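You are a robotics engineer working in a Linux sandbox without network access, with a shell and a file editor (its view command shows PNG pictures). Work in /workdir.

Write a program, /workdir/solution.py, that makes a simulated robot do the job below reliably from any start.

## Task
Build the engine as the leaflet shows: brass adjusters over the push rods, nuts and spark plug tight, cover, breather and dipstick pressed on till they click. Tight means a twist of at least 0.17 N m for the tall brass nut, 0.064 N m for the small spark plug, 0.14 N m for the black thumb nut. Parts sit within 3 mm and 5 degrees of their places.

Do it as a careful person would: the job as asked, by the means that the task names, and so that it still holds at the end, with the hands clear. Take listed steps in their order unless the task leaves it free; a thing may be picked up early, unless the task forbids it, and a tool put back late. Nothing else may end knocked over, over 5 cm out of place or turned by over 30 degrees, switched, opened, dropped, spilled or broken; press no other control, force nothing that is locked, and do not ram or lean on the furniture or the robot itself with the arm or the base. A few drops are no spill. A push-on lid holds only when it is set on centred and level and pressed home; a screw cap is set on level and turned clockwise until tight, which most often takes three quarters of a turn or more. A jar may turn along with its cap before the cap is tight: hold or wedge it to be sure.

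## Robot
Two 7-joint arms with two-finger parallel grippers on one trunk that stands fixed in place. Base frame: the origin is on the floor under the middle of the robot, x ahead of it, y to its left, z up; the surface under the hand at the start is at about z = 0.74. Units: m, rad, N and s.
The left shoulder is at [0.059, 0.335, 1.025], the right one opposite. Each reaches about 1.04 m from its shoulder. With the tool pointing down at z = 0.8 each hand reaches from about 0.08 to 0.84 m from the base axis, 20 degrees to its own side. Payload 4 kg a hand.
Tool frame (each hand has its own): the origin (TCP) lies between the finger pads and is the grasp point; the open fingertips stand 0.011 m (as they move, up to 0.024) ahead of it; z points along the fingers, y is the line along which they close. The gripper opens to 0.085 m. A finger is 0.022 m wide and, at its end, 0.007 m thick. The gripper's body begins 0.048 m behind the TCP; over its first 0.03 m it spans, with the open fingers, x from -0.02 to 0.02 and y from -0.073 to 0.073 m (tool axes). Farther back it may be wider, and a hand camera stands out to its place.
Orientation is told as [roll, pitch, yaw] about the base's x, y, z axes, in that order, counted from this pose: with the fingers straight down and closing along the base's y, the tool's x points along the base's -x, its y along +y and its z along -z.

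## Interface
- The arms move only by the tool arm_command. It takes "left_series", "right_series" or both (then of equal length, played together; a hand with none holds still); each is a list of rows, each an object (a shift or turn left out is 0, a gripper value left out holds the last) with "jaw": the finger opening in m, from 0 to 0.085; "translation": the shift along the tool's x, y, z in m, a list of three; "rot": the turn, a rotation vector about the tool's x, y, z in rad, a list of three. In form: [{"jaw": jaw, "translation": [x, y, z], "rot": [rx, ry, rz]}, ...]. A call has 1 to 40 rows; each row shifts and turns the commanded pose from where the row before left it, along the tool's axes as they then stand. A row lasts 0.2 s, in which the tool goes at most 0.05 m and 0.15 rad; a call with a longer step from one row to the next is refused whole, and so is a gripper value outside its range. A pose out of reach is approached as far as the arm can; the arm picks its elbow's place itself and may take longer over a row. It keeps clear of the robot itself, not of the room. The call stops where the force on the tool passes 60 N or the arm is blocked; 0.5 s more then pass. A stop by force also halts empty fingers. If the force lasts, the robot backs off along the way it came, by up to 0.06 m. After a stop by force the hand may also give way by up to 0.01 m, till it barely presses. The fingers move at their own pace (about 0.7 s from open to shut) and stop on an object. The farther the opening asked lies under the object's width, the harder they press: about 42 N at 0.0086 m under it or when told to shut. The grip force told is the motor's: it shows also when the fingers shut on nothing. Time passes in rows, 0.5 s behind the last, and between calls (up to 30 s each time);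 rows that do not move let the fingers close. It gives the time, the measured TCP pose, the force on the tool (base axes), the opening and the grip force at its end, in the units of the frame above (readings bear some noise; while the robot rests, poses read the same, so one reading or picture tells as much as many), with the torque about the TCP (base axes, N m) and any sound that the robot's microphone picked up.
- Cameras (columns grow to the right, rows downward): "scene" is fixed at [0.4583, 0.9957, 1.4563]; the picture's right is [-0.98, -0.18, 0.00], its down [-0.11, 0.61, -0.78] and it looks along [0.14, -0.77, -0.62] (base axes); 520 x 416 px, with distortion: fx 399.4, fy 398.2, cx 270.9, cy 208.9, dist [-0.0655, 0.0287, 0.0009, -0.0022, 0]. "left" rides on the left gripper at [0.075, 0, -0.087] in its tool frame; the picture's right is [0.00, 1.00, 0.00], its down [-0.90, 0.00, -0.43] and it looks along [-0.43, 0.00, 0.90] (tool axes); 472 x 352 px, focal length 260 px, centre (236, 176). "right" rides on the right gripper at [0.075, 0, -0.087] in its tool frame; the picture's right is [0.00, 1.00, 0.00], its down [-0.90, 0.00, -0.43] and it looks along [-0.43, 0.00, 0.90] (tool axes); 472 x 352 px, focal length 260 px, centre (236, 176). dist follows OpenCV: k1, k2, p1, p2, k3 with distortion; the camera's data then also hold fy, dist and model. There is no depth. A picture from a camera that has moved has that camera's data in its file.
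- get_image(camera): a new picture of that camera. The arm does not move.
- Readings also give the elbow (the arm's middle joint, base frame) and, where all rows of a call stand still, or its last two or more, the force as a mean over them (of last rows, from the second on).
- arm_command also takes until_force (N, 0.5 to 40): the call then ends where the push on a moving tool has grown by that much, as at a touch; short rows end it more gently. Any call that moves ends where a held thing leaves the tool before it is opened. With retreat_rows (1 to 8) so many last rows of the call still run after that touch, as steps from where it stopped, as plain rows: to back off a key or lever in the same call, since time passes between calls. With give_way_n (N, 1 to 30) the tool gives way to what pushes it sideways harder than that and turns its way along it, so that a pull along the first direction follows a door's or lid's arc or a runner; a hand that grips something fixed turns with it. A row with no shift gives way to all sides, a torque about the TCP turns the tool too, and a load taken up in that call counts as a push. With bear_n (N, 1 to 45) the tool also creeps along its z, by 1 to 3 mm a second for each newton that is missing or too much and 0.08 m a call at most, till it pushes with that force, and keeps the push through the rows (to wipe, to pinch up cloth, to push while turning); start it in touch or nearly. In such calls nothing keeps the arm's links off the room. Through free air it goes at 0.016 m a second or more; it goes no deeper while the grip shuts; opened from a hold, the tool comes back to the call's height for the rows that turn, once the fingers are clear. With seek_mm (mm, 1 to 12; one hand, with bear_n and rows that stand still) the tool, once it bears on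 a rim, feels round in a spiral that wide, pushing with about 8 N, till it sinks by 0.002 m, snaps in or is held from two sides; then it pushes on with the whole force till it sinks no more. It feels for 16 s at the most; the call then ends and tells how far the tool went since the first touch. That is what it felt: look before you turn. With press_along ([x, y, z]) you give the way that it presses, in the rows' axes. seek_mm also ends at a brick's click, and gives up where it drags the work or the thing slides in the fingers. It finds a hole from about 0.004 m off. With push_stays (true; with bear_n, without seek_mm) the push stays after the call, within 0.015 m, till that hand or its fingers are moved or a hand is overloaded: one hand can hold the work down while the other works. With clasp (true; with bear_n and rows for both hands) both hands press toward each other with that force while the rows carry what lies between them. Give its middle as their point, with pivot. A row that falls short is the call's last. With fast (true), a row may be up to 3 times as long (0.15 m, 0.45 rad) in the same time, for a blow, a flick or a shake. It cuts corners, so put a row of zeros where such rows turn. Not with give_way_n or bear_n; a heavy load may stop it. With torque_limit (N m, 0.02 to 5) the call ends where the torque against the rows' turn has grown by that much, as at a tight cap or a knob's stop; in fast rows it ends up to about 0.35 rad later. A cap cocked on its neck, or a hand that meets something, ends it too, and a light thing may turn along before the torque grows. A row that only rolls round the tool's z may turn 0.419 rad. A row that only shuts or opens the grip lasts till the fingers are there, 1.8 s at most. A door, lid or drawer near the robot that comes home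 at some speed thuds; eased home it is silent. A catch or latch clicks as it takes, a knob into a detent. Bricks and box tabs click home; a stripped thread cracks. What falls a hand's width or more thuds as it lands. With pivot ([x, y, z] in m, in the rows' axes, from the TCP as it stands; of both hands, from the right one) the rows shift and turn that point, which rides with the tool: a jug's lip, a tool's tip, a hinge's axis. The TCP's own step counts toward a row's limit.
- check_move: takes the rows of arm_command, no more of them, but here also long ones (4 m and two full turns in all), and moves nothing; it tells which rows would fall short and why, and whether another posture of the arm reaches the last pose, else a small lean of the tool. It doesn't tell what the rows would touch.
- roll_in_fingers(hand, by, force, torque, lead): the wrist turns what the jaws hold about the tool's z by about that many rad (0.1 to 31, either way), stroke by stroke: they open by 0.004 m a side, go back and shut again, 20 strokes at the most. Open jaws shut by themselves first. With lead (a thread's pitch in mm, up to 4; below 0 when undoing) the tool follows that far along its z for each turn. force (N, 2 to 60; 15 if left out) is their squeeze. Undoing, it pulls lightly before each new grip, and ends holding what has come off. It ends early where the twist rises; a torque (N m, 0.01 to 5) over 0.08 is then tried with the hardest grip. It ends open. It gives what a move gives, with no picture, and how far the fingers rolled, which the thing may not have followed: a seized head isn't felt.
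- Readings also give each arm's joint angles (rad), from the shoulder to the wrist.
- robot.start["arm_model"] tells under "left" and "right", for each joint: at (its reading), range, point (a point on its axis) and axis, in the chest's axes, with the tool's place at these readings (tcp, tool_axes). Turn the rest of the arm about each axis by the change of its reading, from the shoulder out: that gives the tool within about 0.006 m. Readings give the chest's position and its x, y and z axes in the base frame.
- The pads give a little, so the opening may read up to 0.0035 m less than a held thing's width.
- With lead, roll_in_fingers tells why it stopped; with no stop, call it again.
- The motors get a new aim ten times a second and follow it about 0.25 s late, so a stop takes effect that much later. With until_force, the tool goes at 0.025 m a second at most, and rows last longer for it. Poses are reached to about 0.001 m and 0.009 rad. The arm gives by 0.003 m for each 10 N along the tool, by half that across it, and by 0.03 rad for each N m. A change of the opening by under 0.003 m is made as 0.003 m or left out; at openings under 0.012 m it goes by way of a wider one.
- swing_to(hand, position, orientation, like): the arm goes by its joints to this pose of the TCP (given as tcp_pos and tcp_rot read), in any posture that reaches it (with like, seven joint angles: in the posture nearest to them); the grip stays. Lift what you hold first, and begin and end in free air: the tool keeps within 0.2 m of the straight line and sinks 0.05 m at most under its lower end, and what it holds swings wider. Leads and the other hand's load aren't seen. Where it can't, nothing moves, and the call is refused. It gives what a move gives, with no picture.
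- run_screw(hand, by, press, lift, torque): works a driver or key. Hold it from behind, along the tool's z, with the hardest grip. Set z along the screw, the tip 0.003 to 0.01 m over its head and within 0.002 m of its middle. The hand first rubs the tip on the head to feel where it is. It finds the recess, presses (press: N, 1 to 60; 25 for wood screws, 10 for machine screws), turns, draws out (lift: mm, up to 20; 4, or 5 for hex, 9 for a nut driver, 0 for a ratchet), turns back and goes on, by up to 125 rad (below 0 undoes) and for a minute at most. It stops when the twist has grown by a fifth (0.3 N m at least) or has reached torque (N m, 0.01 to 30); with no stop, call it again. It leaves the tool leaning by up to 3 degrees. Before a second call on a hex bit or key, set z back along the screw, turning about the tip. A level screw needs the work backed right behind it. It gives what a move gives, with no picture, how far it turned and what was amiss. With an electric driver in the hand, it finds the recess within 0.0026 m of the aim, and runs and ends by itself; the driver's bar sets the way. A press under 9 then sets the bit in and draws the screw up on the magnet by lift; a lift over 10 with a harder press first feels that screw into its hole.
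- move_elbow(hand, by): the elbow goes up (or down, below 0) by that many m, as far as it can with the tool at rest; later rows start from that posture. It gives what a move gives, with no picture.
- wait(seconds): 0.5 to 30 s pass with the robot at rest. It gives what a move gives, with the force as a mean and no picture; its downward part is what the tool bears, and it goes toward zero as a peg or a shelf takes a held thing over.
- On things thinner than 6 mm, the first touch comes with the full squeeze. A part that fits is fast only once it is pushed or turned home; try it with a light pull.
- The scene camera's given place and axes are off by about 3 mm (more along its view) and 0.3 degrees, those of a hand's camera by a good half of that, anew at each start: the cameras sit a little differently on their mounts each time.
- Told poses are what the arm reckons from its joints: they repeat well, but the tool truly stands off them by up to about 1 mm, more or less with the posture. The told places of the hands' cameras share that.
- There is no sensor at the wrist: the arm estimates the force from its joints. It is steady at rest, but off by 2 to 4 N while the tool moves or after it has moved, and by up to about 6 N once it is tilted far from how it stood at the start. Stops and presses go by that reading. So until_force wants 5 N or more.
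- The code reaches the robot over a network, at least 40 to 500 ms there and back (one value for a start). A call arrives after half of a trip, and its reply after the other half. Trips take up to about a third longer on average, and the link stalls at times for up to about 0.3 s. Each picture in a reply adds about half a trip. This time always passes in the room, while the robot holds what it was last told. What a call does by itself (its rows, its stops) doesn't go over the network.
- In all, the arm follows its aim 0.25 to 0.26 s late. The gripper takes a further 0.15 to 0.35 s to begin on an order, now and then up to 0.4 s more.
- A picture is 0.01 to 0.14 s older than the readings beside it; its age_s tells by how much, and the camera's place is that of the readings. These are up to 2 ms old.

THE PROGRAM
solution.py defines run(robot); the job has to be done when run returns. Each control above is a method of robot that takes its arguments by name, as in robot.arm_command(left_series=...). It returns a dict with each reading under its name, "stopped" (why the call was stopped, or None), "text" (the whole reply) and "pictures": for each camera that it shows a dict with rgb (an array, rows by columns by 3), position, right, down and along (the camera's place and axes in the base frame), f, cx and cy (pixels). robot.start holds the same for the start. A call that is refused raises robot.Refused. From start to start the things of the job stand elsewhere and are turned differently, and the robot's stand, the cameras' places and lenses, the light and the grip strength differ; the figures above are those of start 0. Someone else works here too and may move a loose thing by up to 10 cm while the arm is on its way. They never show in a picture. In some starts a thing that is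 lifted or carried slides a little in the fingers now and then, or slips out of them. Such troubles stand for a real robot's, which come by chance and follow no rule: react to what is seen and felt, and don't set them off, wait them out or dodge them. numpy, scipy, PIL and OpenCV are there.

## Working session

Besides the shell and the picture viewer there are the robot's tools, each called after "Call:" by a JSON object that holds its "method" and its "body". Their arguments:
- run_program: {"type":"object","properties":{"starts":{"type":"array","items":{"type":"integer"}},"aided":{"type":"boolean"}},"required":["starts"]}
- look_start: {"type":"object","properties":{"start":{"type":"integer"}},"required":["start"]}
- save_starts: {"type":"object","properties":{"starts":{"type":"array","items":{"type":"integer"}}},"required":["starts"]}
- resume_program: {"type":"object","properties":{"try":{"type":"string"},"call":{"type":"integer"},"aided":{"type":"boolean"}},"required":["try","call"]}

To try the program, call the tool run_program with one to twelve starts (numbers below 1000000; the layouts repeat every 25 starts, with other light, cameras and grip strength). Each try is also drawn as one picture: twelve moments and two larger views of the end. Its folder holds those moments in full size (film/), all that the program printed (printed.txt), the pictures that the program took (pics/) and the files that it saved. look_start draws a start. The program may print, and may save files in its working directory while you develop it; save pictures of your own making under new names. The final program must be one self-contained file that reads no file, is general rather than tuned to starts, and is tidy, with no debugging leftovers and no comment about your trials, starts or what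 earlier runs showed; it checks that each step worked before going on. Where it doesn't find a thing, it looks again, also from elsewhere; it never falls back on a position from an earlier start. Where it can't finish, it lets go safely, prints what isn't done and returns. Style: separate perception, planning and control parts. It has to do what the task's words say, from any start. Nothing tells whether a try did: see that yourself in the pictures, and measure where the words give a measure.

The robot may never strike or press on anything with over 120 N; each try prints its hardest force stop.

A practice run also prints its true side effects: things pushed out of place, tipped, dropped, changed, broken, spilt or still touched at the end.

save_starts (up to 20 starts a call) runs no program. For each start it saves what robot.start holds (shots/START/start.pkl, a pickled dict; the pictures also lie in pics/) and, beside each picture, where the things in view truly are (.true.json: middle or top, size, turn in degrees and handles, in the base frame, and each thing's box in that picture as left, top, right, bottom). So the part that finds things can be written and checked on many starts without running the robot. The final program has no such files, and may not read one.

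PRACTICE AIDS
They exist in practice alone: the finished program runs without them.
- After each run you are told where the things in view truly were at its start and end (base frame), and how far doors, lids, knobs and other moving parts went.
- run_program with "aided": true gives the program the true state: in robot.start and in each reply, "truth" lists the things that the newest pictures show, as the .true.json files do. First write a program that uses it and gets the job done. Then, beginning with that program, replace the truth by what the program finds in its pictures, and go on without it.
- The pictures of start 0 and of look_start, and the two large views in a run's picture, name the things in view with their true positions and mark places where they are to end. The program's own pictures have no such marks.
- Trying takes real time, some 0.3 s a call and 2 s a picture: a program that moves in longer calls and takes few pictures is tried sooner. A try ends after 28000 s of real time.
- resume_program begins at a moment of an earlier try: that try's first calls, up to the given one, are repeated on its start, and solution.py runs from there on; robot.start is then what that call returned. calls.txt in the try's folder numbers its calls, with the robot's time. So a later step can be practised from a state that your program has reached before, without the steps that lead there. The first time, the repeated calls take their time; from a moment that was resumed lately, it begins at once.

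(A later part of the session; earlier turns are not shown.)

Call:
{"method": "run_program", "body": {"starts": [127,129,132,134], "aided": true}}

```text
start 127: the program ran to its end; ended at 2277 s after 859 calls; force stops 0; side effects: none; picture: runs/043_start127/film.png
truly, at the start (base frame, m): cam follower middle [0.511, -0.269, 0.754], turned 109.0 degrees; push rod middle [0.75, -0.291, 0.791], turned -90.0 degrees; cam follower middle [0.803, -0.062, 0.754], turned -166.0 degrees; push rod middle [0.75, -0.333, 0.791], turned -90.0 degrees; yellow base gasket middle [0.75, 0.282, 0.753], turned -88.0 degrees; cylinder barrel middle [0.549, 0.309, 0.768], turned 88.0 degrees; copper head gasket middle [0.75, 0.418, 0.753], turned -93.0 degrees; finned cylinder head middle [0.558, 0.472, 0.774], turned -98.0 degrees; rocker assembly middle [0.551, -0.158, 0.756], turned 129.0 degrees; tall brass nut middle [0.545, -0.404, 0.751], turned 136.0 degrees; tall brass nut middle [0.524, -0.062, 0.751], turned 5.0 degrees; tall brass nut middle [0.487, -0.121, 0.751], turned -4.0 degrees; tall brass nut middle [0.683, -0.317, 0.751], turned 153.0 degrees; small spark plug middle [0.75, -0.249, 0.78], turned -90.0 degrees; black thumb nut middle [0.592, -0.302, 0.747], turned 74.0 degrees; red rocker cover middle [0.902, -0.37, 0.762], turned -19.0 degrees
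truly, at the end (base frame, m): cam follower middle [0.577, 0.06, 0.817], turned 145.0 degrees; push rod middle [0.75, -0.291, 0.791], turned -90.0 degrees; cam follower middle [0.577, 0.04, 0.817], turned -128.0 degrees; push rod middle [0.75, -0.333, 0.791], turned -90.0 degrees; yellow base gasket middle [0.613, 0.05, 0.821], turned -90.0 degrees; cylinder barrel middle [0.613, 0.05, 0.849], turned 89.0 degrees; copper head gasket middle [0.612, 0.05, 0.878], turned -90.0 degrees; finned cylinder head middle [0.633, 0.387, 0.762], turned 104.0 degrees; rocker assembly middle [0.551, -0.158, 0.756], turned 129.0 degrees; tall brass nut middle [0.545, -0.404, 0.751], turned 136.0 degrees; tall brass nut middle [0.524, -0.062, 0.751], turned 5.0 degrees; tall brass nut middle [0.487, -0.121, 0.751], turned -4.0 degrees; tall brass nut middle [0.683, -0.317, 0.751], turned 153.0 degrees; small spark plug middle [0.75, -0.249, 0.78], turned -90.0 degrees; black thumb nut middle [0.592, -0.302, 0.747], turned 74.0 degrees; blue breather middle [0.691, -0.146, 0.754], turned -107.0 degrees
cam follower: the cam follower slipped out
base gasket: the base gasket slipped out
barrel: the barrel slipped out
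head gasket: the head gasket slipped out
cylinder head: the cylinder head slipped out
cylinder head: no cylinder head is in sight and within reach
cylinder head: no cylinder head is in sight and within reach
cylinder head: the fingers met something at the cylinder head
cylinder head: no cylinder head is in sight and within reach
cylinder head: no cylinder head is in sight and within reach
cylinder head: no cylinder head is in sight and within reach
cylinder head: no cylinder head is in sight and within reach
GIVEN UP the cylinder head could not be fitted
Stopped: the cylinder head could not be fitted. Not done: cylinder head, brass nut, brass nut, brass nut, brass nut, spark plug, push rod, push rod, rocker, thumb nut, rocker cover, dipstick, breather.

start 129: the program ran to its end; ended at 2170 s after 904 calls; force stops 3, the hardest at 67 N; side effects: none; picture: runs/043_start129/film.png
truly, at the start (base frame, m): cam follower middle [0.657, -0.052, 0.754], turned -143.0 degrees; push rod middle [0.75, -0.191, 0.791], turned -90.0 degrees; cam follower middle [0.485, -0.022, 0.754], turned -90.0 degrees; push rod middle [0.75, -0.233, 0.791], turned -90.0 degrees; yellow base gasket middle [0.75, 0.382, 0.753], turned -88.0 degrees; cylinder barrel middle [0.599, 0.353, 0.768], turned -153.0 degrees; copper head gasket middle [0.755, 0.525, 0.753], turned -93.0 degrees; finned cylinder head middle [0.6, 0.548, 0.774], turned -123.0 degrees; rocker assembly middle [0.579, -0.128, 0.756], turned -141.0 degrees; tall brass nut middle [0.792, 0.093, 0.751], turned 41.0 degrees; tall brass nut middle [0.365, -0.12, 0.751], turned 131.0 degrees; tall brass nut middle [0.436, -0.323, 0.751], turned 62.0 degrees; tall brass nut middle [0.623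, -0.281, 0.751], turned -129.0 degrees; small spark plug middle [0.75, -0.149, 0.78], turned -90.0 degrees; black thumb nut middle [0.449, 0.09, 0.747], turned -152.0 degrees; red rocker cover middle [0.514, -0.215, 0.762], turned -164.0 degrees
truly, at the end (base frame, m): push rod middle [0.75, -0.191, 0.791], turned -90.0 degrees; cam follower middle [0.455, 0.325, 0.746], turned 110.0 degrees; push rod middle [0.75, -0.233, 0.791], turned -90.0 degrees; yellow base gasket middle [0.614, 0.149, 0.821], turned -90.0 degrees; cylinder barrel middle [0.582, 0.192, 0.868], turned -110.0 degrees; copper head gasket middle [0.755, 0.525, 0.753], turned -93.0 degrees; finned cylinder head middle [0.6, 0.548, 0.774], turned -123.0 degrees; tall brass nut middle [0.792, 0.093, 0.751], turned 41.0 degrees; tall brass nut middle [0.365, -0.12, 0.751], turned 131.0 degrees; tall brass nut middle [0.436, -0.323, 0.751], turned 62.0 degrees; small spark plug middle [0.75, -0.149, 0.78], turned -90.0 degrees; black thumb nut middle [0.44, -0.018, 0.747], turned -143.0 degrees; red rocker cover middle [0.514, -0.215, 0.762], turned -164.0 degrees; blue breather middle [0.748, 0.0, 0.754], turned -125.0 degrees; yellow dipstick middle [0.908, -0.081, 0.749], turned 49.0 degrees
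cam follower: the cam follower slipped out
cam follower: the thumb nut slipped out
cam follower: no cam follower is in sight and within reach
cam follower: no cam follower is in sight and within reach
cam follower: the fingers did not close on the cam follower as they should
cam follower: no cam follower is in sight and within reach
cam follower: no cam follower is in sight and within reach
cam follower: the cam follower is not where it was
GIVEN UP the cam follower could not be fitted
base gasket: the base gasket slipped out
barrel: the barrel slipped out
barrel: the right arm fell short: out of reach
barrel: no barrel is in sight and within reach
barrel: no barrel is in sight and within reach
barrel: no barrel is in sight and within reach
barrel: no barrel is in sight and within reach
barrel: no barrel is in sight and within reach
barrel: no barrel is in sight and within reach
GIVEN UP the barrel could not be fitted
Stopped: the barrel could not be fitted. Not done: barrel, head gasket, cylinder head, brass nut, brass nut, brass nut, brass nut, spark plug, push rod, push rod, rocker, thumb nut, rocker cover, dipstick, breather.

start 132: the program ran to its end; ended at 1522 s after 665 calls; force stops 0; side effects: none; picture: runs/043_start132/film.png
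truly, at the start (base frame, m): cam follower middle [0.804, -0.272, 0.754], turned 62.0 degrees; push rod middle [0.7, -0.241, 0.791], turned -90.0 degrees; cam follower middle [0.523, -0.248, 0.754], turned -83.0 degrees; push rod middle [0.7, -0.283, 0.791], turned -90.0 degrees; yellow base gasket middle [0.7, 0.332, 0.753], turned -88.0 degrees; cylinder barrel middle [0.531, 0.346, 0.768], turned 126.0 degrees; copper head gasket middle [0.698, 0.472, 0.753], turned -95.0 degrees; finned cylinder head middle [0.347, 0.384, 0.774], turned 156.0 degrees; rocker assembly middle [0.471, -0.018, 0.756], turned 65.0 degrees; tall brass nut middle [0.596, -0.179, 0.751], turned 61.0 degrees; tall brass nut middle [0.593, -0.435, 0.751], turned -81.0 degrees; tall brass nut middle [0.368, -0.042, 0.751], turned 168.0 degrees; tall brass nut middle [0.728, -0.019, 0.751], turned -157.0 degrees; small spark plug middle [0.7, -0.199, 0.78], turned -90.0 degrees; black thumb nut middle [0.723, 0.079, 0.747], turned -130.0 degrees; red rocker cover middle [0.539, -0.362, 0.762], turned 174.0 degrees
truly, at the end (base frame, m): yellow base gasket middle [0.562, 0.1, 0.821], turned -90.0 degrees; cylinder barrel middle [0.429, 0.507, 0.792], turned -14.0 degrees; copper head gasket middle [0.698, 0.472, 0.753], turned -95.0 degrees; finned cylinder head middle [0.339, 0.385, 0.774], turned 163.0 degrees; rocker assembly middle [0.38, 0.06, 0.756], turned 60.0 degrees; tall brass nut middle [0.436, -0.12, 0.751], turned -178.0 degrees; small spark plug middle [0.503, -0.128, 0.748], turned -127.0 degrees; yellow dipstick middle [0.423, -0.311, 0.749], turned -97.0 degrees
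cam follower: the cam follower slipped out
cam follower: no cam follower is in sight and within reach
cam follower: no cam follower is in sight and within reach
cam follower: the rocker slipped out
cam follower: the brass nut slipped out
cam follower: no cam follower is in sight and within reach
cam follower: the spark plug slipped out
cam follower: no cam follower is in sight and within reach
cam follower: the cam follower is not where it was
GIVEN UP the cam follower could not be fitted
base gasket: the base gasket slipped out
barrel: the barrel slipped out
barrel: no barrel is in sight and within reach
barrel: no barrel is in sight and within reach
barrel: no barrel is in sight and within reach
barrel: no barrel is in sight and within reach
barrel: no barrel is in sight and within reach
barrel: no barrel is in sight and within reach
barrel: no barrel is in sight and within reach
GIVEN UP the barrel could not be fitted
Stopped: the barrel could not be fitted. Not done: barrel, head gasket, cylinder head, brass nut, brass nut, brass nut, brass nut, spark plug, push rod, push rod, rocker, thumb nut, rocker cover, dipstick, breather.

start 134: the program ran to its end; ended at 875 s after 468 calls; force stops 0; side effects: te barrel is still touched; picture: runs/043_start134/film.png
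truly, at the start (base frame, m): cam follower middle [0.534, -0.295, 0.754], turned 150.0 degrees; push rod middle [0.7, -0.241, 0.791], turned -90.0 degrees; cam follower middle [0.735, 0.132, 0.754], turned 99.0 degrees; push rod middle [0.7, -0.283, 0.791], turned -90.0 degrees; yellow base gasket middle [0.695, 0.334, 0.753], turned -89.0 degrees; cylinder barrel middle [0.489, 0.338, 0.768], turned 96.0 degrees; copper head gasket middle [0.694, 0.461, 0.753], turned -93.0 degrees; finned cylinder head middle [0.461, 0.477, 0.774], turned 168.0 degrees; rocker assembly middle [0.533, -0.411, 0.756], turned -73.0 degrees; tall brass nut middle [0.621, -0.13, 0.751], turned -146.0 degrees; tall brass nut middle [0.805, -0.064, 0.751], turned 103.0 degrees; tall brass nut middle [0.824, -0.28, 0.751], turned -38.0 degrees; tall brass nut middle [0.657, -0.191, 0.751], turned 111.0 degrees; small spark plug middle [0.7, -0.199, 0.78], turned -90.0 degrees; black thumb nut middle [0.436, -0.04, 0.747], turned -6.0 degrees; red rocker cover middle [0.647, -0.46, 0.762], turned -19.0 degrees
truly, at the end (base frame, m): cam follower middle [0.527, 0.11, 0.817], turned -179.0 degrees; yellow base gasket middle [0.562, 0.1, 0.821], turned -90.0 degrees; cylinder barrel middle [0.167, 0.282, 0.768], turned -48.0 degrees; copper head gasket middle [0.694, 0.461, 0.753], turned -93.0 degrees; finned cylinder head middle [0.461, 0.477, 0.774], turned 168.0 degrees; rocker assembly middle [0.533, -0.411, 0.756], turned -73.0 degrees; tall brass nut middle [0.621, -0.13, 0.751], turned -146.0 degrees; tall brass nut middle [0.657, -0.191, 0.751], turned 111.0 degrees; small spark plug middle [0.372, 0.028, 0.748], turned -44.0 degrees; black thumb nut middle [0.436, -0.04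, 0.747], turned -6.0 degrees; red rocker cover middle [0.647, -0.46, 0.762], turned -19.0 degrees; blue breather middle [0.555, -0.241, 0.754], turned 11.0 degrees; yellow dipstick middle [0.726, -0.028, 0.749], turned 131.0 degrees
cam follower: the cam follower slipped out
cam follower: the cam follower is not where it was
cam follower: no cam follower is in sight and within reach
cam follower: no cam follower is in sight and within reach
cam follower: no cam follower is in sight and within reach
cam follower: the fingers did not close on the cam follower as they should
cam follower: the right arm fell short: stopped in row 6 (right hand): the arm was blocked (hand on something outside); the commanded pose is now the measured one
cam follower: the right arm fell short: stopped in row 6 (right hand): the arm was blocked (hand on something outside); the commanded pose is now the measured one
cam follower: the right arm fell short: stopped in row 6 (right hand): the arm was blocked (hand on something outside); the commanded pose is now the measured one
GIVEN UP the cam follower could not be fitted
base gasket: the base gasket slipped out
barrel: the fingers met something at the barrel
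barrel: the barrel slipped out
barrel: no barrel is in sight and within reach
barrel: the right arm finds no way there
barrel: the right arm finds no way there
barrel: no barrel is in sight and within reach
barrel: no barrel is in sight and within reach
barrel: no barrel is in sight and within reach
GIVEN UP the barrel could not be fitted
Stopped: the barrel could not be fitted. Not done: barrel, head gasket, cylinder head, brass nut, brass nut, brass nut, brass nut, spark plug, push rod, push rod, rocker, thumb nut, rocker cover, dipstick, breather.
```

```bash
cd /workdir; for d in 129 132 134; do echo == $d; awk '/===== 0 /{p=1} /GIVEN UP/{p=0} p' runs/043_start$d/log.txt | grep "DROP\|search ->\|reconsider\|TROUBLE\|choose\|=====" | sed 's/  */ /g' | cut -c1-135 | head -36; done
```

```text
== 129
 44 108 fit ===== 0 cam follower
 44 108 choose -> cam follower right [477.7 -22.3 777.7]180/30 > [568.9 160.3 848.7]180/30 final c1.7 w12 p14,9
 58 133 DROP cam follower [542.5 107.7 944.2]180/30
 59 136 TROUBLE in _fly Trouble the cam follower slipped out
 63 140 search -> cam follower [548.7 100.3 746.2] tilt 0 T[-108.3 152.3 6.2] tilt 0/0
 76 170 reconsider -> True cam follower [557.9 93.8 746.0] moved [ 9.2 -6.5 -0.2] score 0.62 T[-99.1 145.8 6. ] tilt 0/0
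 76 170 choose -> cam follower right [659.5 -61.2 777.7]-75/30 > [568.9 160.3 848.7]180/30 final c1.9 w12 p14,9
 101 210 fit ===== 1 cam follower
 101 210 choose -> thumb nut left [450.4 89.4 766.8]150/0 > [440.0 -20.0 766.8]150/0 aside c0.2 w22 p14,14
 118 253 DROP thumb nut [450.4 89.8 849.5]-150/0
 119 254 TROUBLE in _fly Trouble the thumb nut slipped out
 122 258 search -> thumb nut [449.6 88.8 740.0] tilt 0 T[ 0.6 -1.2 0. ] tilt 0/0
 136 289 reconsider -> True thumb nut [449.2 89.3 740.0] moved [-0.4 0.5 0. ] score 0.74 T[ 0.2 -0.7 0. ] tilt 0/0
 136 289 choose -> thumb nut left [449.2 89.3 766.8]150/0 > [440.0 -20.0 766.8]150/0 aside c0.2 w22 p14,14
 157 344 TROUBLE in choose Trouble no cam follower is in sight and within reach
 162 358 search -> cam follower [548.7 193.7 746.2] tilt 0 T[-28.3 33.7 -56.8] tilt 1/0
 178 394 reconsider -> True cam follower [546.9 180.7 750.6] moved [ -1.6 0.7 -12.2] score 0.69 T[-29.9 34.5 -69. ] tilt 1/100
 178 394 TROUBLE in choose Trouble no cam follower is in sight and within reach
 183 409 search -> cam follower [545.3 103.6 746.2] tilt 0 T[-31.7 -56.4 -56.8] tilt 1/0
 194 428 reconsider -> True cam follower [541.1 115.6 751.8] moved [-3.9 -1.9 -8.4] score 0.57 T[-35.6 -58.4 -65.2] tilt 1/90
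 194 428 choose -> cam follower right [529.5 98.5 773.1]-165/30 > [421.7 77.7 770.2]-138/1 aside c1.3 w30 p9,14
 206 457 TROUBLE in grasp Trouble the fingers did not close on the cam follower as they should
 211 464 search -> cam follower [545.6 193.7 746.2] tilt 0 T[-31.4 33.7 -56.8] tilt 1/0
 224 491 reconsider -> True cam follower [546.8 174.8 752.0] moved [ 1.6 -5. -8.2] score 0.67 T[-29.8 28.8 -65. ] tilt 1/90
 224 491 TROUBLE in choose Trouble no cam follower is in sight and within reach
 229 508 search -> cam follower [545.7 103.4 746.2] tilt 0 T[-31.3 -56.6 -56.8] tilt 1/0
 242 538 reconsider -> True cam follower [546.6 108.1 752.0] moved [ 1.8 18.7 -8.2] score 0.63 T[-29.5 -37.9 -65. ] tilt 1/90
 242 538 TROUBLE in choose Trouble no cam follower is in sight and within reach
 247 554 search -> cam follower [547.5 143.7 746.2] tilt 0 T[-29.5 -16.3 -56.8] tilt 1/0
 256 568 reconsider -> False cam follower [547.5 143.7 746.2] moved [0. 0. 0.] score 0.00 T[-29.5 -16.3 -56.8] tilt 1/0
 256 568 search -> cam follower [545.3 98.0 746.2] tilt 0 T[-31.7 -62. -56.8] tilt 1/0
 268 595 reconsider -> True cam follower [545.0 117.0 752.0] moved [-0.6 5. -8.2] score 0.58 T[-32.3 -57. -65. ] tilt 1/90
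 268 595 choose -> cam follower right [527.8 100.0 769.3]14/-44 > [418.7 76.9 769.9]-16/-1 aside c2.6 w33 p9,14
 276 618 TROUBLE in pick_up Trouble the cam follower is not where it was
 276 618 TROUBLE in fit Trouble the cam follower could not be fitted
== 132
 48 118 fit ===== 0 cam follower
 48 118 choose -> cam follower right [796.2 -278.1 777.7]-135/30 > [518.7 108.6 848.7]-165/30 final c1.7 w12 p14,9
 62 142 DROP cam follower [675.1 -109.2 915.3]-148/29
 63 145 TROUBLE in _fly Trouble the cam follower slipped out
 66 148 search -> cam follower [635.5 12.9 746.0] tilt 0 T[-2.5 3.9 8. ] tilt 90/0
 79 179 reconsider -> True cam follower [639.7 -5.5 751.8] moved [ 2.3 -4.6 -8.2] score 0.65 T[-0.2 -0.7 -0.2] tilt 90/90
 79 179 choose -> cam follower left [513.9 -243.7 777.7]150/30 > [518.4 110.8 848.7]-180/30 final c1.7 w12 p14,9
 106 226 fit ===== 1 cam follower
 106 226 TROUBLE in choose Trouble no cam follower is in sight and within reach
 110 233 search -> cam follower [510.2 43.5 746.0] tilt 0 T[-16.8 -66.5 -57. ] tilt 1/0
 123 263 reconsider -> True cam follower [496.0 55.7 752.0] moved [-13.9 26.2 -8. ] score 0.56 T[-30.7 -40.3 -65. ] tilt 1/90
 123 263 TROUBLE in choose Trouble no cam follower is in sight and within reach
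 128 279 search -> cam follower [556.4 -37.9 746.0] tilt 0 T[-81.6 -46.9 8. ] tilt 90/0
 141 309 reconsider -> True cam follower [575.9 -23.2 746.0] moved [19.5 14.7 0. ] score 0.85 T[-62.1 -32.2 8. ] tilt 90/0
 141 309 choose -> rocker left [470.4 -18.7 782.4]155/0 > [379.6 60.2 782.4]150/0 aside c0.2 w28 p14,14
 155 338 DROP rocker [379.8 60.1 822.4]150/0
 156 341 TROUBLE in _fly Trouble the rocker slipped out
 162 354 search -> rocker [379.2 60.4 740.0] tilt 0 T[-0.4 0.2 0.2] tilt 0/0
 175 386 reconsider -> True rocker [379.0 59.7 740.0] moved [-0.2 -0.7 0. ] score 0.63 T[-0.5 -0.5 0.2] tilt 0/0
 175 386 choose -> brass nut left [376.6 -44.4 767.6]168/0 > [447.8 -144.5 767.6]150/0 aside c0.2 w22 p14,14
 189 418 DROP brass nut [448.7 -120.0 807.6]180/0
 190 420 TROUBLE in _fly Trouble the brass nut slipped out
 194 425 search -> brass nut [422.5 -120.5 747.1] tilt 76 T[ 1. 0. -0.3] tilt 90/76
 205 446 reconsider -> True brass nut [420.3 -120.8 750.9] moved [-1.7 -0.4 0.2] score 0.66 T[-0.7 -0.4 -0.1] tilt 90/90
 205 446 TROUBLE in choose Trouble no cam follower is in sight and within reach
 210 464 search -> cam follower [693.4 -148.6 743.5] tilt 0 T[ 55.4 -157.6 5.5] tilt 90/0
 221 486 reconsider -> True cam follower [687.1 -165.3 747.9] moved [ -6.5 -30.7 -10.6] score 0.59 T[ 48.9 -188.3 -5.1] tilt 90/94
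 221 486 choose -> spark plug left [679.0 -198.8 800.6]-180/60 > [358.8 -50.8 768.3]150/-33 aside c3.5 w12 p14,14
 236 518 DROP spark plug [457.0 -96.2 860.7]159/-6
 237 522 TROUBLE in _fly Trouble the spark plug slipped out
 240 525 search -> spark plug [478.2 -108.5 749.5] tilt 93 T[ 1.9 0.2 -0.2] tilt 93/93
 251 547 reconsider -> True spark plug [476.6 -109.6 749.5] moved [-1.6 -1.2 0. ] score 0.59 T[ 0.3 -1. -0.2] tilt 93/93
 251 547 TROUBLE in choose Trouble no cam follower is in sight and within reach
 254 554 search -> cam follower [684.3 -201.6 743.5] tilt 0 T[ 46.3 -210.6 5.5] tilt 90/0
 263 568 reconsider -> True cam follower [709.2 -179.3 749.3] moved [10.9 21.8 -8.2] score 0.45 T[ 57.2 -188.8 -2.7] tilt 90/90
 263 568 choose -> cam follower right [695.2 -179.8 768.2]-90/0 > [400.0 180.0 764.7]-92/0 aside c1.0 w30 p9,14
== 134
 48 120 fit ===== 0 cam follower
 48 120 choose -> cam follower right [731.0 124.4 777.7]-120/30 > [518.5 110.0 848.7]180/30 final c1.7 w12 p14,9
 62 144 DROP cam follower [624.6 117.6 967.3]-150/27
 63 146 TROUBLE in _fly Trouble the cam follower slipped out
 66 149 search -> cam follower [648.7 166.7 746.0] tilt 0 T[-178.3 75.7 14. ] tilt 90/0
 77 168 reconsider -> False cam follower [648.7 166.7 746.0] moved [0. 0. 0.] score 0.00 T[-178.3 75.7 14. ] tilt 90/0
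 77 168 search -> cam follower [639.2 13.0 746.0] tilt 0 T[-187.8 -78. 14. ] tilt 90/0
 89 189 reconsider -> True cam follower [633.8 23.3 755.8] moved [-5.1 10.7 9.8] score 0.41 T[-192.9 -67.4 23.8] tilt 90/2
 89 189 choose -> cam follower left [526.5 -289.4 777.7]150/30 > [518.5 110.0 848.7]180/30 final c1.7 w12 p14,9
 123 244 fit ===== 1 cam follower
 123 244 choose -> cam follower right [640.7 24.4 800.1]-180/-1 > [525.4 94.8 855.5]-75/0 final c7.3 w12 p5,5
 129 257 TROUBLE in carry Trouble the cam follower is not where it was
 134 270 search -> cam follower [512.3 33.4 751.8] tilt 90 T[-26.2 -68.7 -65.2] tilt 1/90
 143 282 reconsider -> True cam follower [496.8 53.7 752.0] moved [-3.6 26.4 0.2] score 0.59 T[-29.9 -42.3 -65. ] tilt 1/90
 143 282 TROUBLE in choose Trouble no cam follower is in sight and within reach
 148 298 search -> cam follower [494.6 44.6 746.0] tilt 0 T[-32.4 -65.4 -57. ] tilt 1/0
 161 326 reconsider -> True cam follower [501.9 60.0 746.1] moved [ 9.8 14.7 -0.1] score 0.75 T[-22.6 -50.7 -57.1] tilt 1/11
 161 326 TROUBLE in choose Trouble no cam follower is in sight and within reach
 166 341 search -> cam follower [586.4 -32.8 751.8] tilt 90 T[ 45.6 -145.2 -65.2] tilt 1/90
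 177 362 reconsider -> True cam follower [594.3 -25.0 751.8] moved [ 7.7 11.7 0. ] score 0.98 T[ 53.4 -133.5 -65.2] tilt 1/90
 177 362 TROUBLE in choose Trouble no cam follower is in sight and within reach
 180 367 search -> cam follower [691.3 -109.6 743.5] tilt 0 T[-135.7 -200.6 11.5] tilt 90/0
 189 379 reconsider -> True cam follower [697.7 -143.3 753.0] moved [ 7.4 -19.8 -3.1] score 0.56 T[-128.3 -220.4 8.4] tilt 90/84
 189 379 choose -> cam follower right [699.8 -140.4 775.7]-93/21 > [404.4 52.4 768.1]-60/15 aside c13.5 w12 p9,14
 199 395 TROUBLE in grasp Trouble the fingers did not close on the cam follower as they should
 206 411 search -> cam follower [712.9 -208.7 743.5] tilt 0 T[-114.1 -299.7 11.5] tilt 90/0
 217 434 reconsider -> True cam follower [706.5 -221.0 749.3] moved [-8.7 1.5 -8.2] score 0.62 T[-122.8 -298.2 3.3] tilt 90/90
 217 434 choose -> cam follower left [695.4 -198.5 770.8]135/30 > [445.0 -128.6 767.3]66/30 aside c1.6 w27 p9,14
 235 481 TROUBLE in _fly Trouble the right arm fell short: stopped in row 6 (right hand): the arm was blocked (hand on something outsid
 238 485 TROUBLE in _fly Trouble the right arm fell short: stopped in row 6 (right hand): the arm was blocked (hand on something outsid
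 241 490 TROUBLE in _fly Trouble the right arm fell short: stopped in row 6 (right hand): the arm was blocked (hand on something outsid
 241 490 TROUBLE in fit Trouble the cam follower could not be fitted
```

```bash
cd /workdir; wc -l src/* dev/*.py dev/*.sh; cat dev/build.sh; ls runs | tail -20
```

```text
   120 src/10_geometry.py
   235 src/20_shapes.py
    41 src/25_gripper.py
   161 src/30_parts.py
   101 src/35_steps.py
   349 src/40_vision.py
   225 src/45_world.py
    82 src/50_kinematics.py
   353 src/55_planning.py
   215 src/70_control.py
   377 src/80_job.py
    61 dev/ba.py
    42 dev/cal_engine.py
     6 dev/crop.py
    11 dev/ctxhook.py
    25 dev/data.py
    29 dev/drops.py
     6 dev/ed.py
    16 dev/ex1.py
    11 dev/ex10.py
    16 dev/ex11.py
    13 dev/ex12.py
    13 dev/ex13.py
    19 dev/ex14.py
    14 dev/ex15.py
     8 dev/ex16.py
    13 dev/ex17.py
    34 dev/ex2.py
    14 dev/ex3.py
    22 dev/ex4.py
    18 dev/ex5.py
    12 dev/ex6.py
    34 dev/ex7.py
    20 dev/ex8.py
    14 dev/ex9.py
    53 dev/exlib.py
    37 dev/hooks.py
    19 dev/meas.py
    30 dev/replay.py
    24 dev/show.py
    18 dev/t_clutter.py
    31 dev/t_detect.py
    28 dev/t_fallen.py
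    32 dev/t_load.py
    18 dev/t_load2.py
    20 dev/t_plan.py
    13 dev/t_pre.py
    12 dev/t_recon.py
    22 dev/t_route.py
     7 dev/t_show.py
    21 dev/t_slide.py
    12 dev/t_study.py
    18 dev/tools.py
    81 dev/trace.py
    18 dev/truthlib.py
   117 dev/util.py
    58 dev/vis.py
    34 dev/x_gasket.py
     7 dev/build.sh
  3460 total
#!/bin/bash
# build.sh final | build.sh "FAST=1;LIMIT=1800;RESUME='...'"
cd /workdir; cat src/*.py > solution.py
if [ "$1" != final ]; then echo "$1" >> solution.py; cat dev/trace.py >> solution.py; fi
python3 -c "import ast;ast.parse(open('solution.py').read())"
python3 -m pyflakes solution.py 2>/dev/null | head
true
037_start107
037_start111
038_start0
038_start101
038_start106
038_start111
039_start103
039_start105
039_start108
039_start110
040_start102
040_start104
040_start107
040_start109
041_start103
042_start103
043_start127
043_start129
043_start132
043_start134
```

```bash
cd /workdir; cat src/80_job.py
```

```text
# =============================================================================
# The job: looking, fetching, fitting and fastening, step by step.
# =============================================================================

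class Fitter:
    """Builds the engine with both hands, one at a time."""

    SURVEY = {"right": ((0.44, -0.15), (0.44, -0.42), (0.72, -0.42), (0.72, -0.15)),
              "left": ((0.44, 0.3), (0.44, 0.52), (0.7, 0.52), (0.72, 0.3), (0.72, 0.08), (0.44, 0.08))}
    OUTLOOKS = ((180, 0), (90, 25), (270, 25))  # the tool's yaw and the slant of the view, in degrees
    CLOSE, NEARBY, OVERVIEW = 0.19, 0.3, 0.4  # distances to look from
    ROUNDS = 14  # at most, for one step

    def __init__(self, robot):
        self.sounds = []
        self.hands = [Hand(robot, side, self.sounds) for side in ("right", "left")]
        self.bench = Bench()
        self.router = Router(self.bench, self.hands)
        self.to_do = list(STEPS)
        self.outlooks = itertools.cycle(self.OUTLOOKS)
        self.hand, self.leg = self.hands[0], None  # the hand that moved last, and the last carry
        self.delivered = None  # the step whose part was last let go in its place
        self.sought = Counter()  # what was still missing after the last survey
        self.screwed = Counter()  # how far each step's part has been turned

    def build(self):
        for hand in self.hands:
            with suppress(Trouble):
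                hand.swing_home()
        self.get_acquainted()
        while self.to_do:
            self.fit(self.to_do[0])
            self.to_do.pop(0)

    def fit(self, step):
        """Carries out one step. Each round begins with a look at how the last one left things."""
        site = None
        for _ in range(self.ROUNDS):
            try:
                self.put_back()
                if self.delivered is step and self.is_in_place(step, site, step.shows) or (
                        not self.look_for(step.part, site) and self.is_in_place(step, site, step.shows - 0.07)):
                    return self.fasten(step)
                site = self.carry(step)
            except Trouble as trouble:
                print(f"{step.part.name}: {trouble}")
                site = site if trouble.site is None else trouble.site
        raise Trouble(f"the {step.part.name} could not be fitted")

    def withdraw(self):
        """Puts down what is still held and takes both hands clear."""
        for action in (self.put_back, self.let_go, *(partial(self.park, hand) for hand in self.hands)):
            try:
                action()
            except Trouble as trouble:
                print(f"While withdrawing: {trouble}")

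    # --- Getting about ---

    def obstacles(self):
        """The known things. A part that is unaccounted for may be standing over its seat."""
        things = self.bench.things()
        for step in self.to_do[:1] if self.leg and not self.leg.hand.load else ():
            if self.bench.missing()[step.part]:
                things.append(Thing(step.part, raised(self.bench.seat(step), step.travel + step.way_in)))
        return things

    def travel(self, hand, goal, jaw=None):
        """Takes the hand over the things to the goal, once the other is out of the way."""
        for other in self.hands:
            if other is not hand:
                self.park(other)
        self.hand = hand
        self._fly(hand, goal, jaw)

    def park(self, hand):
        if gap(hand.aim, hand.kinematics.parking)[0] > 0.05:
            self._fly(hand, hand.kinematics.parking, None)

    def _fly(self, hand, goal, jaw):
        heights = HeightMap(self.obstacles(), TRAVEL_MARGIN, TRAVEL_FLOOR)
        points = [whole_gripper(opening)[::2] for opening in (hand.opening, jaw) if opening is not None]
        if hand.load:
            points.append(apply(hand.load.pose, some_of(hand.load.shape.skin, 600)))
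        points = np.vstack(points)
        clearance = heights.clearance(hand.aim, points)[0]
        if clearance < 0:
            hand.rise(TRAVEL_MARGIN - clearance)
        for bring_into_posture in (hand.lift_elbow, hand.swing_home):
            bring_into_posture()
            way = next(filter(hand.can_follow, ways_over(hand, goal, heights, points)), None)
            if way:
                return hand.follow(way, jaw)
        hand.failures.append(goal)
        raise Trouble(f"the {hand.side} arm finds no way there")

    # --- Looking ---

    def go_and_see(self, hands, target, distance, yaw, slant, of=None):
        """Brings one of the hands to where its camera shows the target, which may be part of a thing."""
        screens = self.bench.things(without=of)
        hand, tool = viewpoint(hands, self.obstacles(), screens, target, distance, yaw, slant)
        self.travel(hand, tool, FULLY_OPEN)
        return hand

    def survey(self):
        """Pictures of the whole bench, each time from another side. The first calibrate the cameras."""
        (yaw, slant), pictures = next(self.outlooks), []
        for hand in self.hands:
            shots, tools = [], []
            for x, y in self.SURVEY[hand.side]:
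                with suppress(Trouble):
                    self.go_and_see([hand], np.array([x, y, TABLE]), self.OVERVIEW, yaw * DEG, slant * DEG)
                    shots.append(hand.shot())
                    tools.append(hand.pose)
            if shots and not hand.camera.calibrated:
                hand.camera.calibrate(shots, tools)
            pictures += [hand.camera.picture(shot, FULLY_OPEN) for shot in shots]
        return pictures

    def get_acquainted(self):
        """Finds the things, and the engine's exact place."""
        for _ in self.OUTLOOKS:
            if self.bench.missing() or not self.bench.the(CRANKCASE):
                pictures = self.survey()
                self.bench.search(pictures)
                self.bench.remember(pictures)
        self.sought, engine = self.bench.missing(), self.bench.the(CRANKCASE)
        if not engine:
            raise Trouble("the crankcase is not to be seen")
        self.bench.refine(engine, self.look_round(engine, apply(engine.pose, [0, 0, 0.1]), 0.24))

    def look_round(self, thing, target, distance):
        """Pictures of this point of the thing from three sides, as far as the arms get there."""
        pictures = []
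        for yaw in (90, 180, 270):
            with suppress(Trouble):
                pictures.append(self.go_and_see(self.hands, target, distance, yaw * DEG, 30 * DEG, of=thing).picture())
        return pictures

    def look_for(self, part, site):
        """Looks for what has gone missing: round the site, and then everywhere. True if it turned up."""
        pictures = []
        self.bench.mirages.clear()
        for yaw, slant in self.OUTLOOKS if site is not None else ():
            if self.bench.missing() - self.sought:
                spot = np.array([*site[:2], TABLE])
                pictures.append(self.go_and_see(self.hands, spot, self.NEARBY, yaw * DEG, slant * DEG).picture())
                self.take_stock(pictures, spot, (0.15, 0.15))
        if self.bench.missing() - self.sought or not self.loose(part):
            self.take_stock(self.survey() + pictures, Bench.MIDDLE, Bench.SPANS)
        lost, self.sought = self.bench.missing() - self.sought, self.bench.missing()
        return not lost

    def take_stock(self, pictures, around, spans):
        """Forgets what the pictures no longer show, searches them for what is missing, and has a
        close look at what turns up."""
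        bench = self.bench
        for thing in dict.fromkeys(thing for picture in pictures for thing in bench.in_view(picture)):
            best = View(pictures, bench.things(without=thing)).best_for(thing.shape, thing.pose).pictures
            if not bench.review(thing, best):
                bench.forget(thing)
        for _ in range(3):
            if all([bench.reconsider(thing, self.look_round(thing, thing.middle, self.CLOSE + thing.shape.radius / 2))
                    for thing in bench.search(pictures, around, spans)]):
                break

    def loose(self, part):
        return [thing for thing in self.bench.loose if thing.shape is part]

    def study(self, leg):
        """Takes close pictures of the leg's thing until it is clear how it lies, and corrects by them
        that thing and its neighbours."""
        thing, yaw, pictures = leg.thing, heading(leg.take.place @ leg.hold.tool), []
        distance = self.CLOSE + thing.shape.radius / 2
        least = Bench.SURE if thing.shape is PUSH_ROD else Bench.DOUBTFUL  # any bright edge resembles a rod
        for turned, slant in ((0, 15), (90, 35), (-90, 35)):
            self.go_and_see([leg.hand], thing.middle, distance, yaw + turned * DEG, slant * DEG, of=thing)
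            pictures.append(leg.hand.picture())
            sighting = self.bench.review(thing, pictures, 10 * MM, either_way=True, least=least)
            self.confirm(thing, sighting)
            if sighting.lead > 0.08:
                break
        for other in self.bench.in_view(pictures[0]):
            if other is not thing and other.distance(thing.middle) < thing.shape.radius + 0.05:
                self.bench.review(other, pictures[:1])
        return pictures

    def confirm(self, thing, is_there):
        if not is_there:
            self.bench.forget(thing)
            raise Trouble(f"the {thing.shape.name} is not where it was", thing.middle)

    # --- Carrying ---

    def carry(self, step):
        """Makes one carry toward the step's seat. Gives the place where the thing was left."""
        goal = raised(self.bench.seat(step), step.travel + step.drop)
        rough = self.choose(step.part, goal)
        thing, close_ups = rough.thing, self.study(rough)
        leg = thing.shape is step.part and self.router.leg(thing, goal) or self.router.leg_aside(thing)
        if not leg:
            raise Trouble(f"there is no room to grip the {thing.shape.name}")
        self.pick_up(leg, close_ups)
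        if leg.final:
            self.insert(leg, step)
        else:
            self.set_down(leg, leg.leave)
        return leg.leave.place[:3, 3]

    def choose(self, part, goal):
        """The best leg for any part of this kind, or else one that takes it or a neighbour into the open."""
        legs = list(filter(None, (self.router.leg(thing, goal) for thing in self.loose(part))))
        if legs:
            return min(legs, key=lambda leg: leg.cost)
        for thing in self.loose(part):
            for other in (thing, *self.router.obstacles(thing)):
                leg = self.router.leg_aside(other)
                if leg:
                    return leg
        doubted = self.loose(part)
        for thing in doubted:
            self.bench.forget(thing)
        raise Trouble(f"no {part.name} is in sight and within reach", doubted[0].middle if doubted else goal[:3, 3])

    def pick_up(self, leg, close_ups):
        hand, thing, planned = leg.hand, leg.thing, leg.thing.pose
        self.travel(hand, raised(leg.take.place @ leg.hold.tool, APPROACH), leg.take.opening)
        picture = hand.picture()
        if thing in self.bench.in_view(picture, share=0.6):
            is_there = self.bench.review(thing, [picture], 3 * MM, least=Bench.FAINT)
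            self.confirm(thing, is_there and gap(planned, thing.pose)[0] < 5 * MM)
            self.bench.refine(thing, [picture, *close_ups])
        leg.take.place = thing.pose @ inverse(planned) @ leg.take.place
        tool = leg.take.place @ leg.hold.tool
        hand.move(raised(tool, APPROACH - 0.01))
        self.bench.forget(thing)
        self.leg, self.delivered = leg, None
        try:
            hand.grasp(thing.shape, leg.hold, tool)
        except Trouble:
            hand.failures.append(tool)
            hand.release(leg.take.opening)
            raise
        hand.rise()

    def set_down(self, leg, grip):
        hand, thing = leg.hand, leg.thing
        thing.pose, tool = grip.resting, grip.place @ inverse(hand.load.pose)
        depth = RACKED[thing.shape][1] if self.bench.is_racked(thing) else 0
        self.travel(hand, raised(tool, depth + 0.04))
        if depth:
            hand.ease_in(raised(tool, depth), depth, push=3 * MM)
        else:
            hand.lower(raised(tool, -3 * MM), step=2 * MM)
        self.bench.loose.append(thing)
        hand.release(grip.opening)

    def put_back(self):
        """Puts down what is still in the fingers."""
        if self.leg and self.leg.hand.load:
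            self.set_down(self.leg, self.router.refuge(self.leg))

    def let_go(self):
        """Lowers what is still in the fingers until it touches, and leaves it there."""
        if self.hand.load:
            self.hand.lower(at_height(self.hand.aim, TABLE), step=4 * MM)
            self.hand.release(self.leg.take.opening)

    # --- Fitting ---

    def insert(self, leg, step):
        hand, part = leg.hand, step.part
        room = Room(self.bench.things())
        goal = raised(leg.leave.place, -step.drop)
        hover = raised(goal, max(step.way_in, -room.tight.clearance(goal, part.skin)[0]) + 12 * MM)
        self.travel(hand, hover @ inverse(hand.load.pose))
        for _ in range(3):
            picture = self.check_load(leg)
            distance, angle = gap(hand.pose @ hand.load.pose, hover)
            if distance < 3 * MM and angle < 3 * DEG:
                break
            hand.move(hover @ inverse(hand.load.pose))
        drop = np.clip(MM - room.headroom(goal @ inverse(hand.load.pose), leg.hold.width), 0, step.drop)
        held = Thing(part, picture.gripper.pose @ hand.load.pose)
        tool = self.bench.drift(step.host, picture, [held]) @ goal @ inverse(hand.load.pose)
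        self.sounds.clear()
        self.screwed[step] = 0
        mouth = raised(tool, step.way_in)
        if step.shallow:
            mouth = hand.gauge(mouth)
        if not hand.ease_in(mouth, step.way_in - drop, push=0 if drop else 3 * MM):
            hand.failures.append(tool)
            raise Trouble(f"the {part.name} finds no way in")
        self.delivered = step
        hand.release(leg.leave.opening)

    def check_load(self, leg):
        """Takes a picture and learns from it how the load now sits in the fingers."""
        hand = leg.hand
        picture = hand.picture()
        sighting = sight_load(picture, hand.load)
        if sighting.edges < 0.15 or abs(hand.opening - leg.hold.width) > 2.5 * MM:
            hand.failures.append(leg.take.place @ leg.hold.tool)
            raise Trouble(f"the {hand.load.shape.name} does not sit in the fingers as it should")
        hand.load.pose = sighting.pose
        return picture

    def is_in_place(self, step, site, least):
        """Whether a part that was let go at the site shows, with at least this score, on its seat or
        on its thread or catch. The hand looks from where it is, and at need from elsewhere."""
        part, seat, pictures = step.part, self.bench.seat(step), []
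        if site is None or not self.bench.missing()[part] or math.dist(site[:2], seat[:2, 3]) > part.radius + 0.02:
            return False
        places = [raised(seat, height) for height in {0, step.travel / 2, step.travel}]
        top = apply(seat, UP * part.hull[:, 2].max())
        for turned in (0, 120, 120, 120):
            if turned:
                self.go_and_see(self.hands, top, self.CLOSE, heading(self.hand.aim) + turned * DEG, 25 * DEG)
            picture = self.hand.picture()
            if picture.shows(top[None]).all():
                picture.stand_at(inverse(self.bench.drift(step.host, picture, [Thing(part, seat)])) @ picture.camera)
                pictures.append(picture)
                sighting = self.bench.sight_at(part, places, pictures)
                distance, angle = min(gap(sighting.pose, place) for place in places)
                if sighting.score > least and sighting.colours > 0.6 and distance < 4 * MM and angle < 5 * DEG:
                    return True
        return False

    # --- Fastening ---

    def fasten(self, step):
        seat = self.bench.seat(step)
        if step.torque:
            self.screw_on(step, seat)
        elif step.travel:
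            self.press_on(step, seat)
        self.bench.fixed.append(Thing(step.part, seat))

    def come_over(self, hand, tool, opening, thing, host):
        """Brings the hand over its pose at the thing, and gives that pose as a picture corrects it."""
        self.travel(hand, raised(tool, SHORT_APPROACH), opening)
        tool = pose(apply(self.bench.drift(host, hand.picture(), [thing]), tool[:3, 3]), tool[:3, :3])
        hand.move(raised(tool, SHORT_APPROACH - 5 * MM))
        return tool

    def screw_on(self, step, seat):
        def travel_left():
            return max(step.travel - self.screwed[step] * THREAD_PITCH / (2 * math.pi), 0)
        thing = Thing(step.part, raised(seat, travel_left()))
        hand, tool, opening = screwing_grip(thing, seat, Room(self.bench.things()), self.hands)
        hand.lower(self.come_over(hand, tool, opening, thing, step.host), step=2.5 * MM)
        turned, tight = hand.screw(step.torque)
        self.screwed[step] += turned
        hand.rise(SHORT_APPROACH)
        if not tight or travel_left() > 2 * MM:
            raise Trouble(f"the {step.part.name} did not go tight on its seat", seat[:3, 3])

    def press_on(self, step, seat):
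        if not self.hand.heard_click():
            thing = Thing(step.part, raised(seat, step.travel))
            hand, tool = pressing_pose(thing, Room(self.bench.things()), self.hands)
            hand.lower(raised(self.come_over(hand, tool, 0.0, thing, step.host), -6 * MM))
            hand.press()
        if not self.hand.heard_click():
            raise Trouble(f"the {step.part.name} did not click", seat[:3, 3])


def run(robot):
    fitter = Fitter(robot)
    try:
        fitter.build()
    except Trouble as trouble:
        print(f"Stopped: {trouble}. Not done: {', '.join(step.part.name for step in fitter.to_do)}.")
    fitter.withdraw()
```

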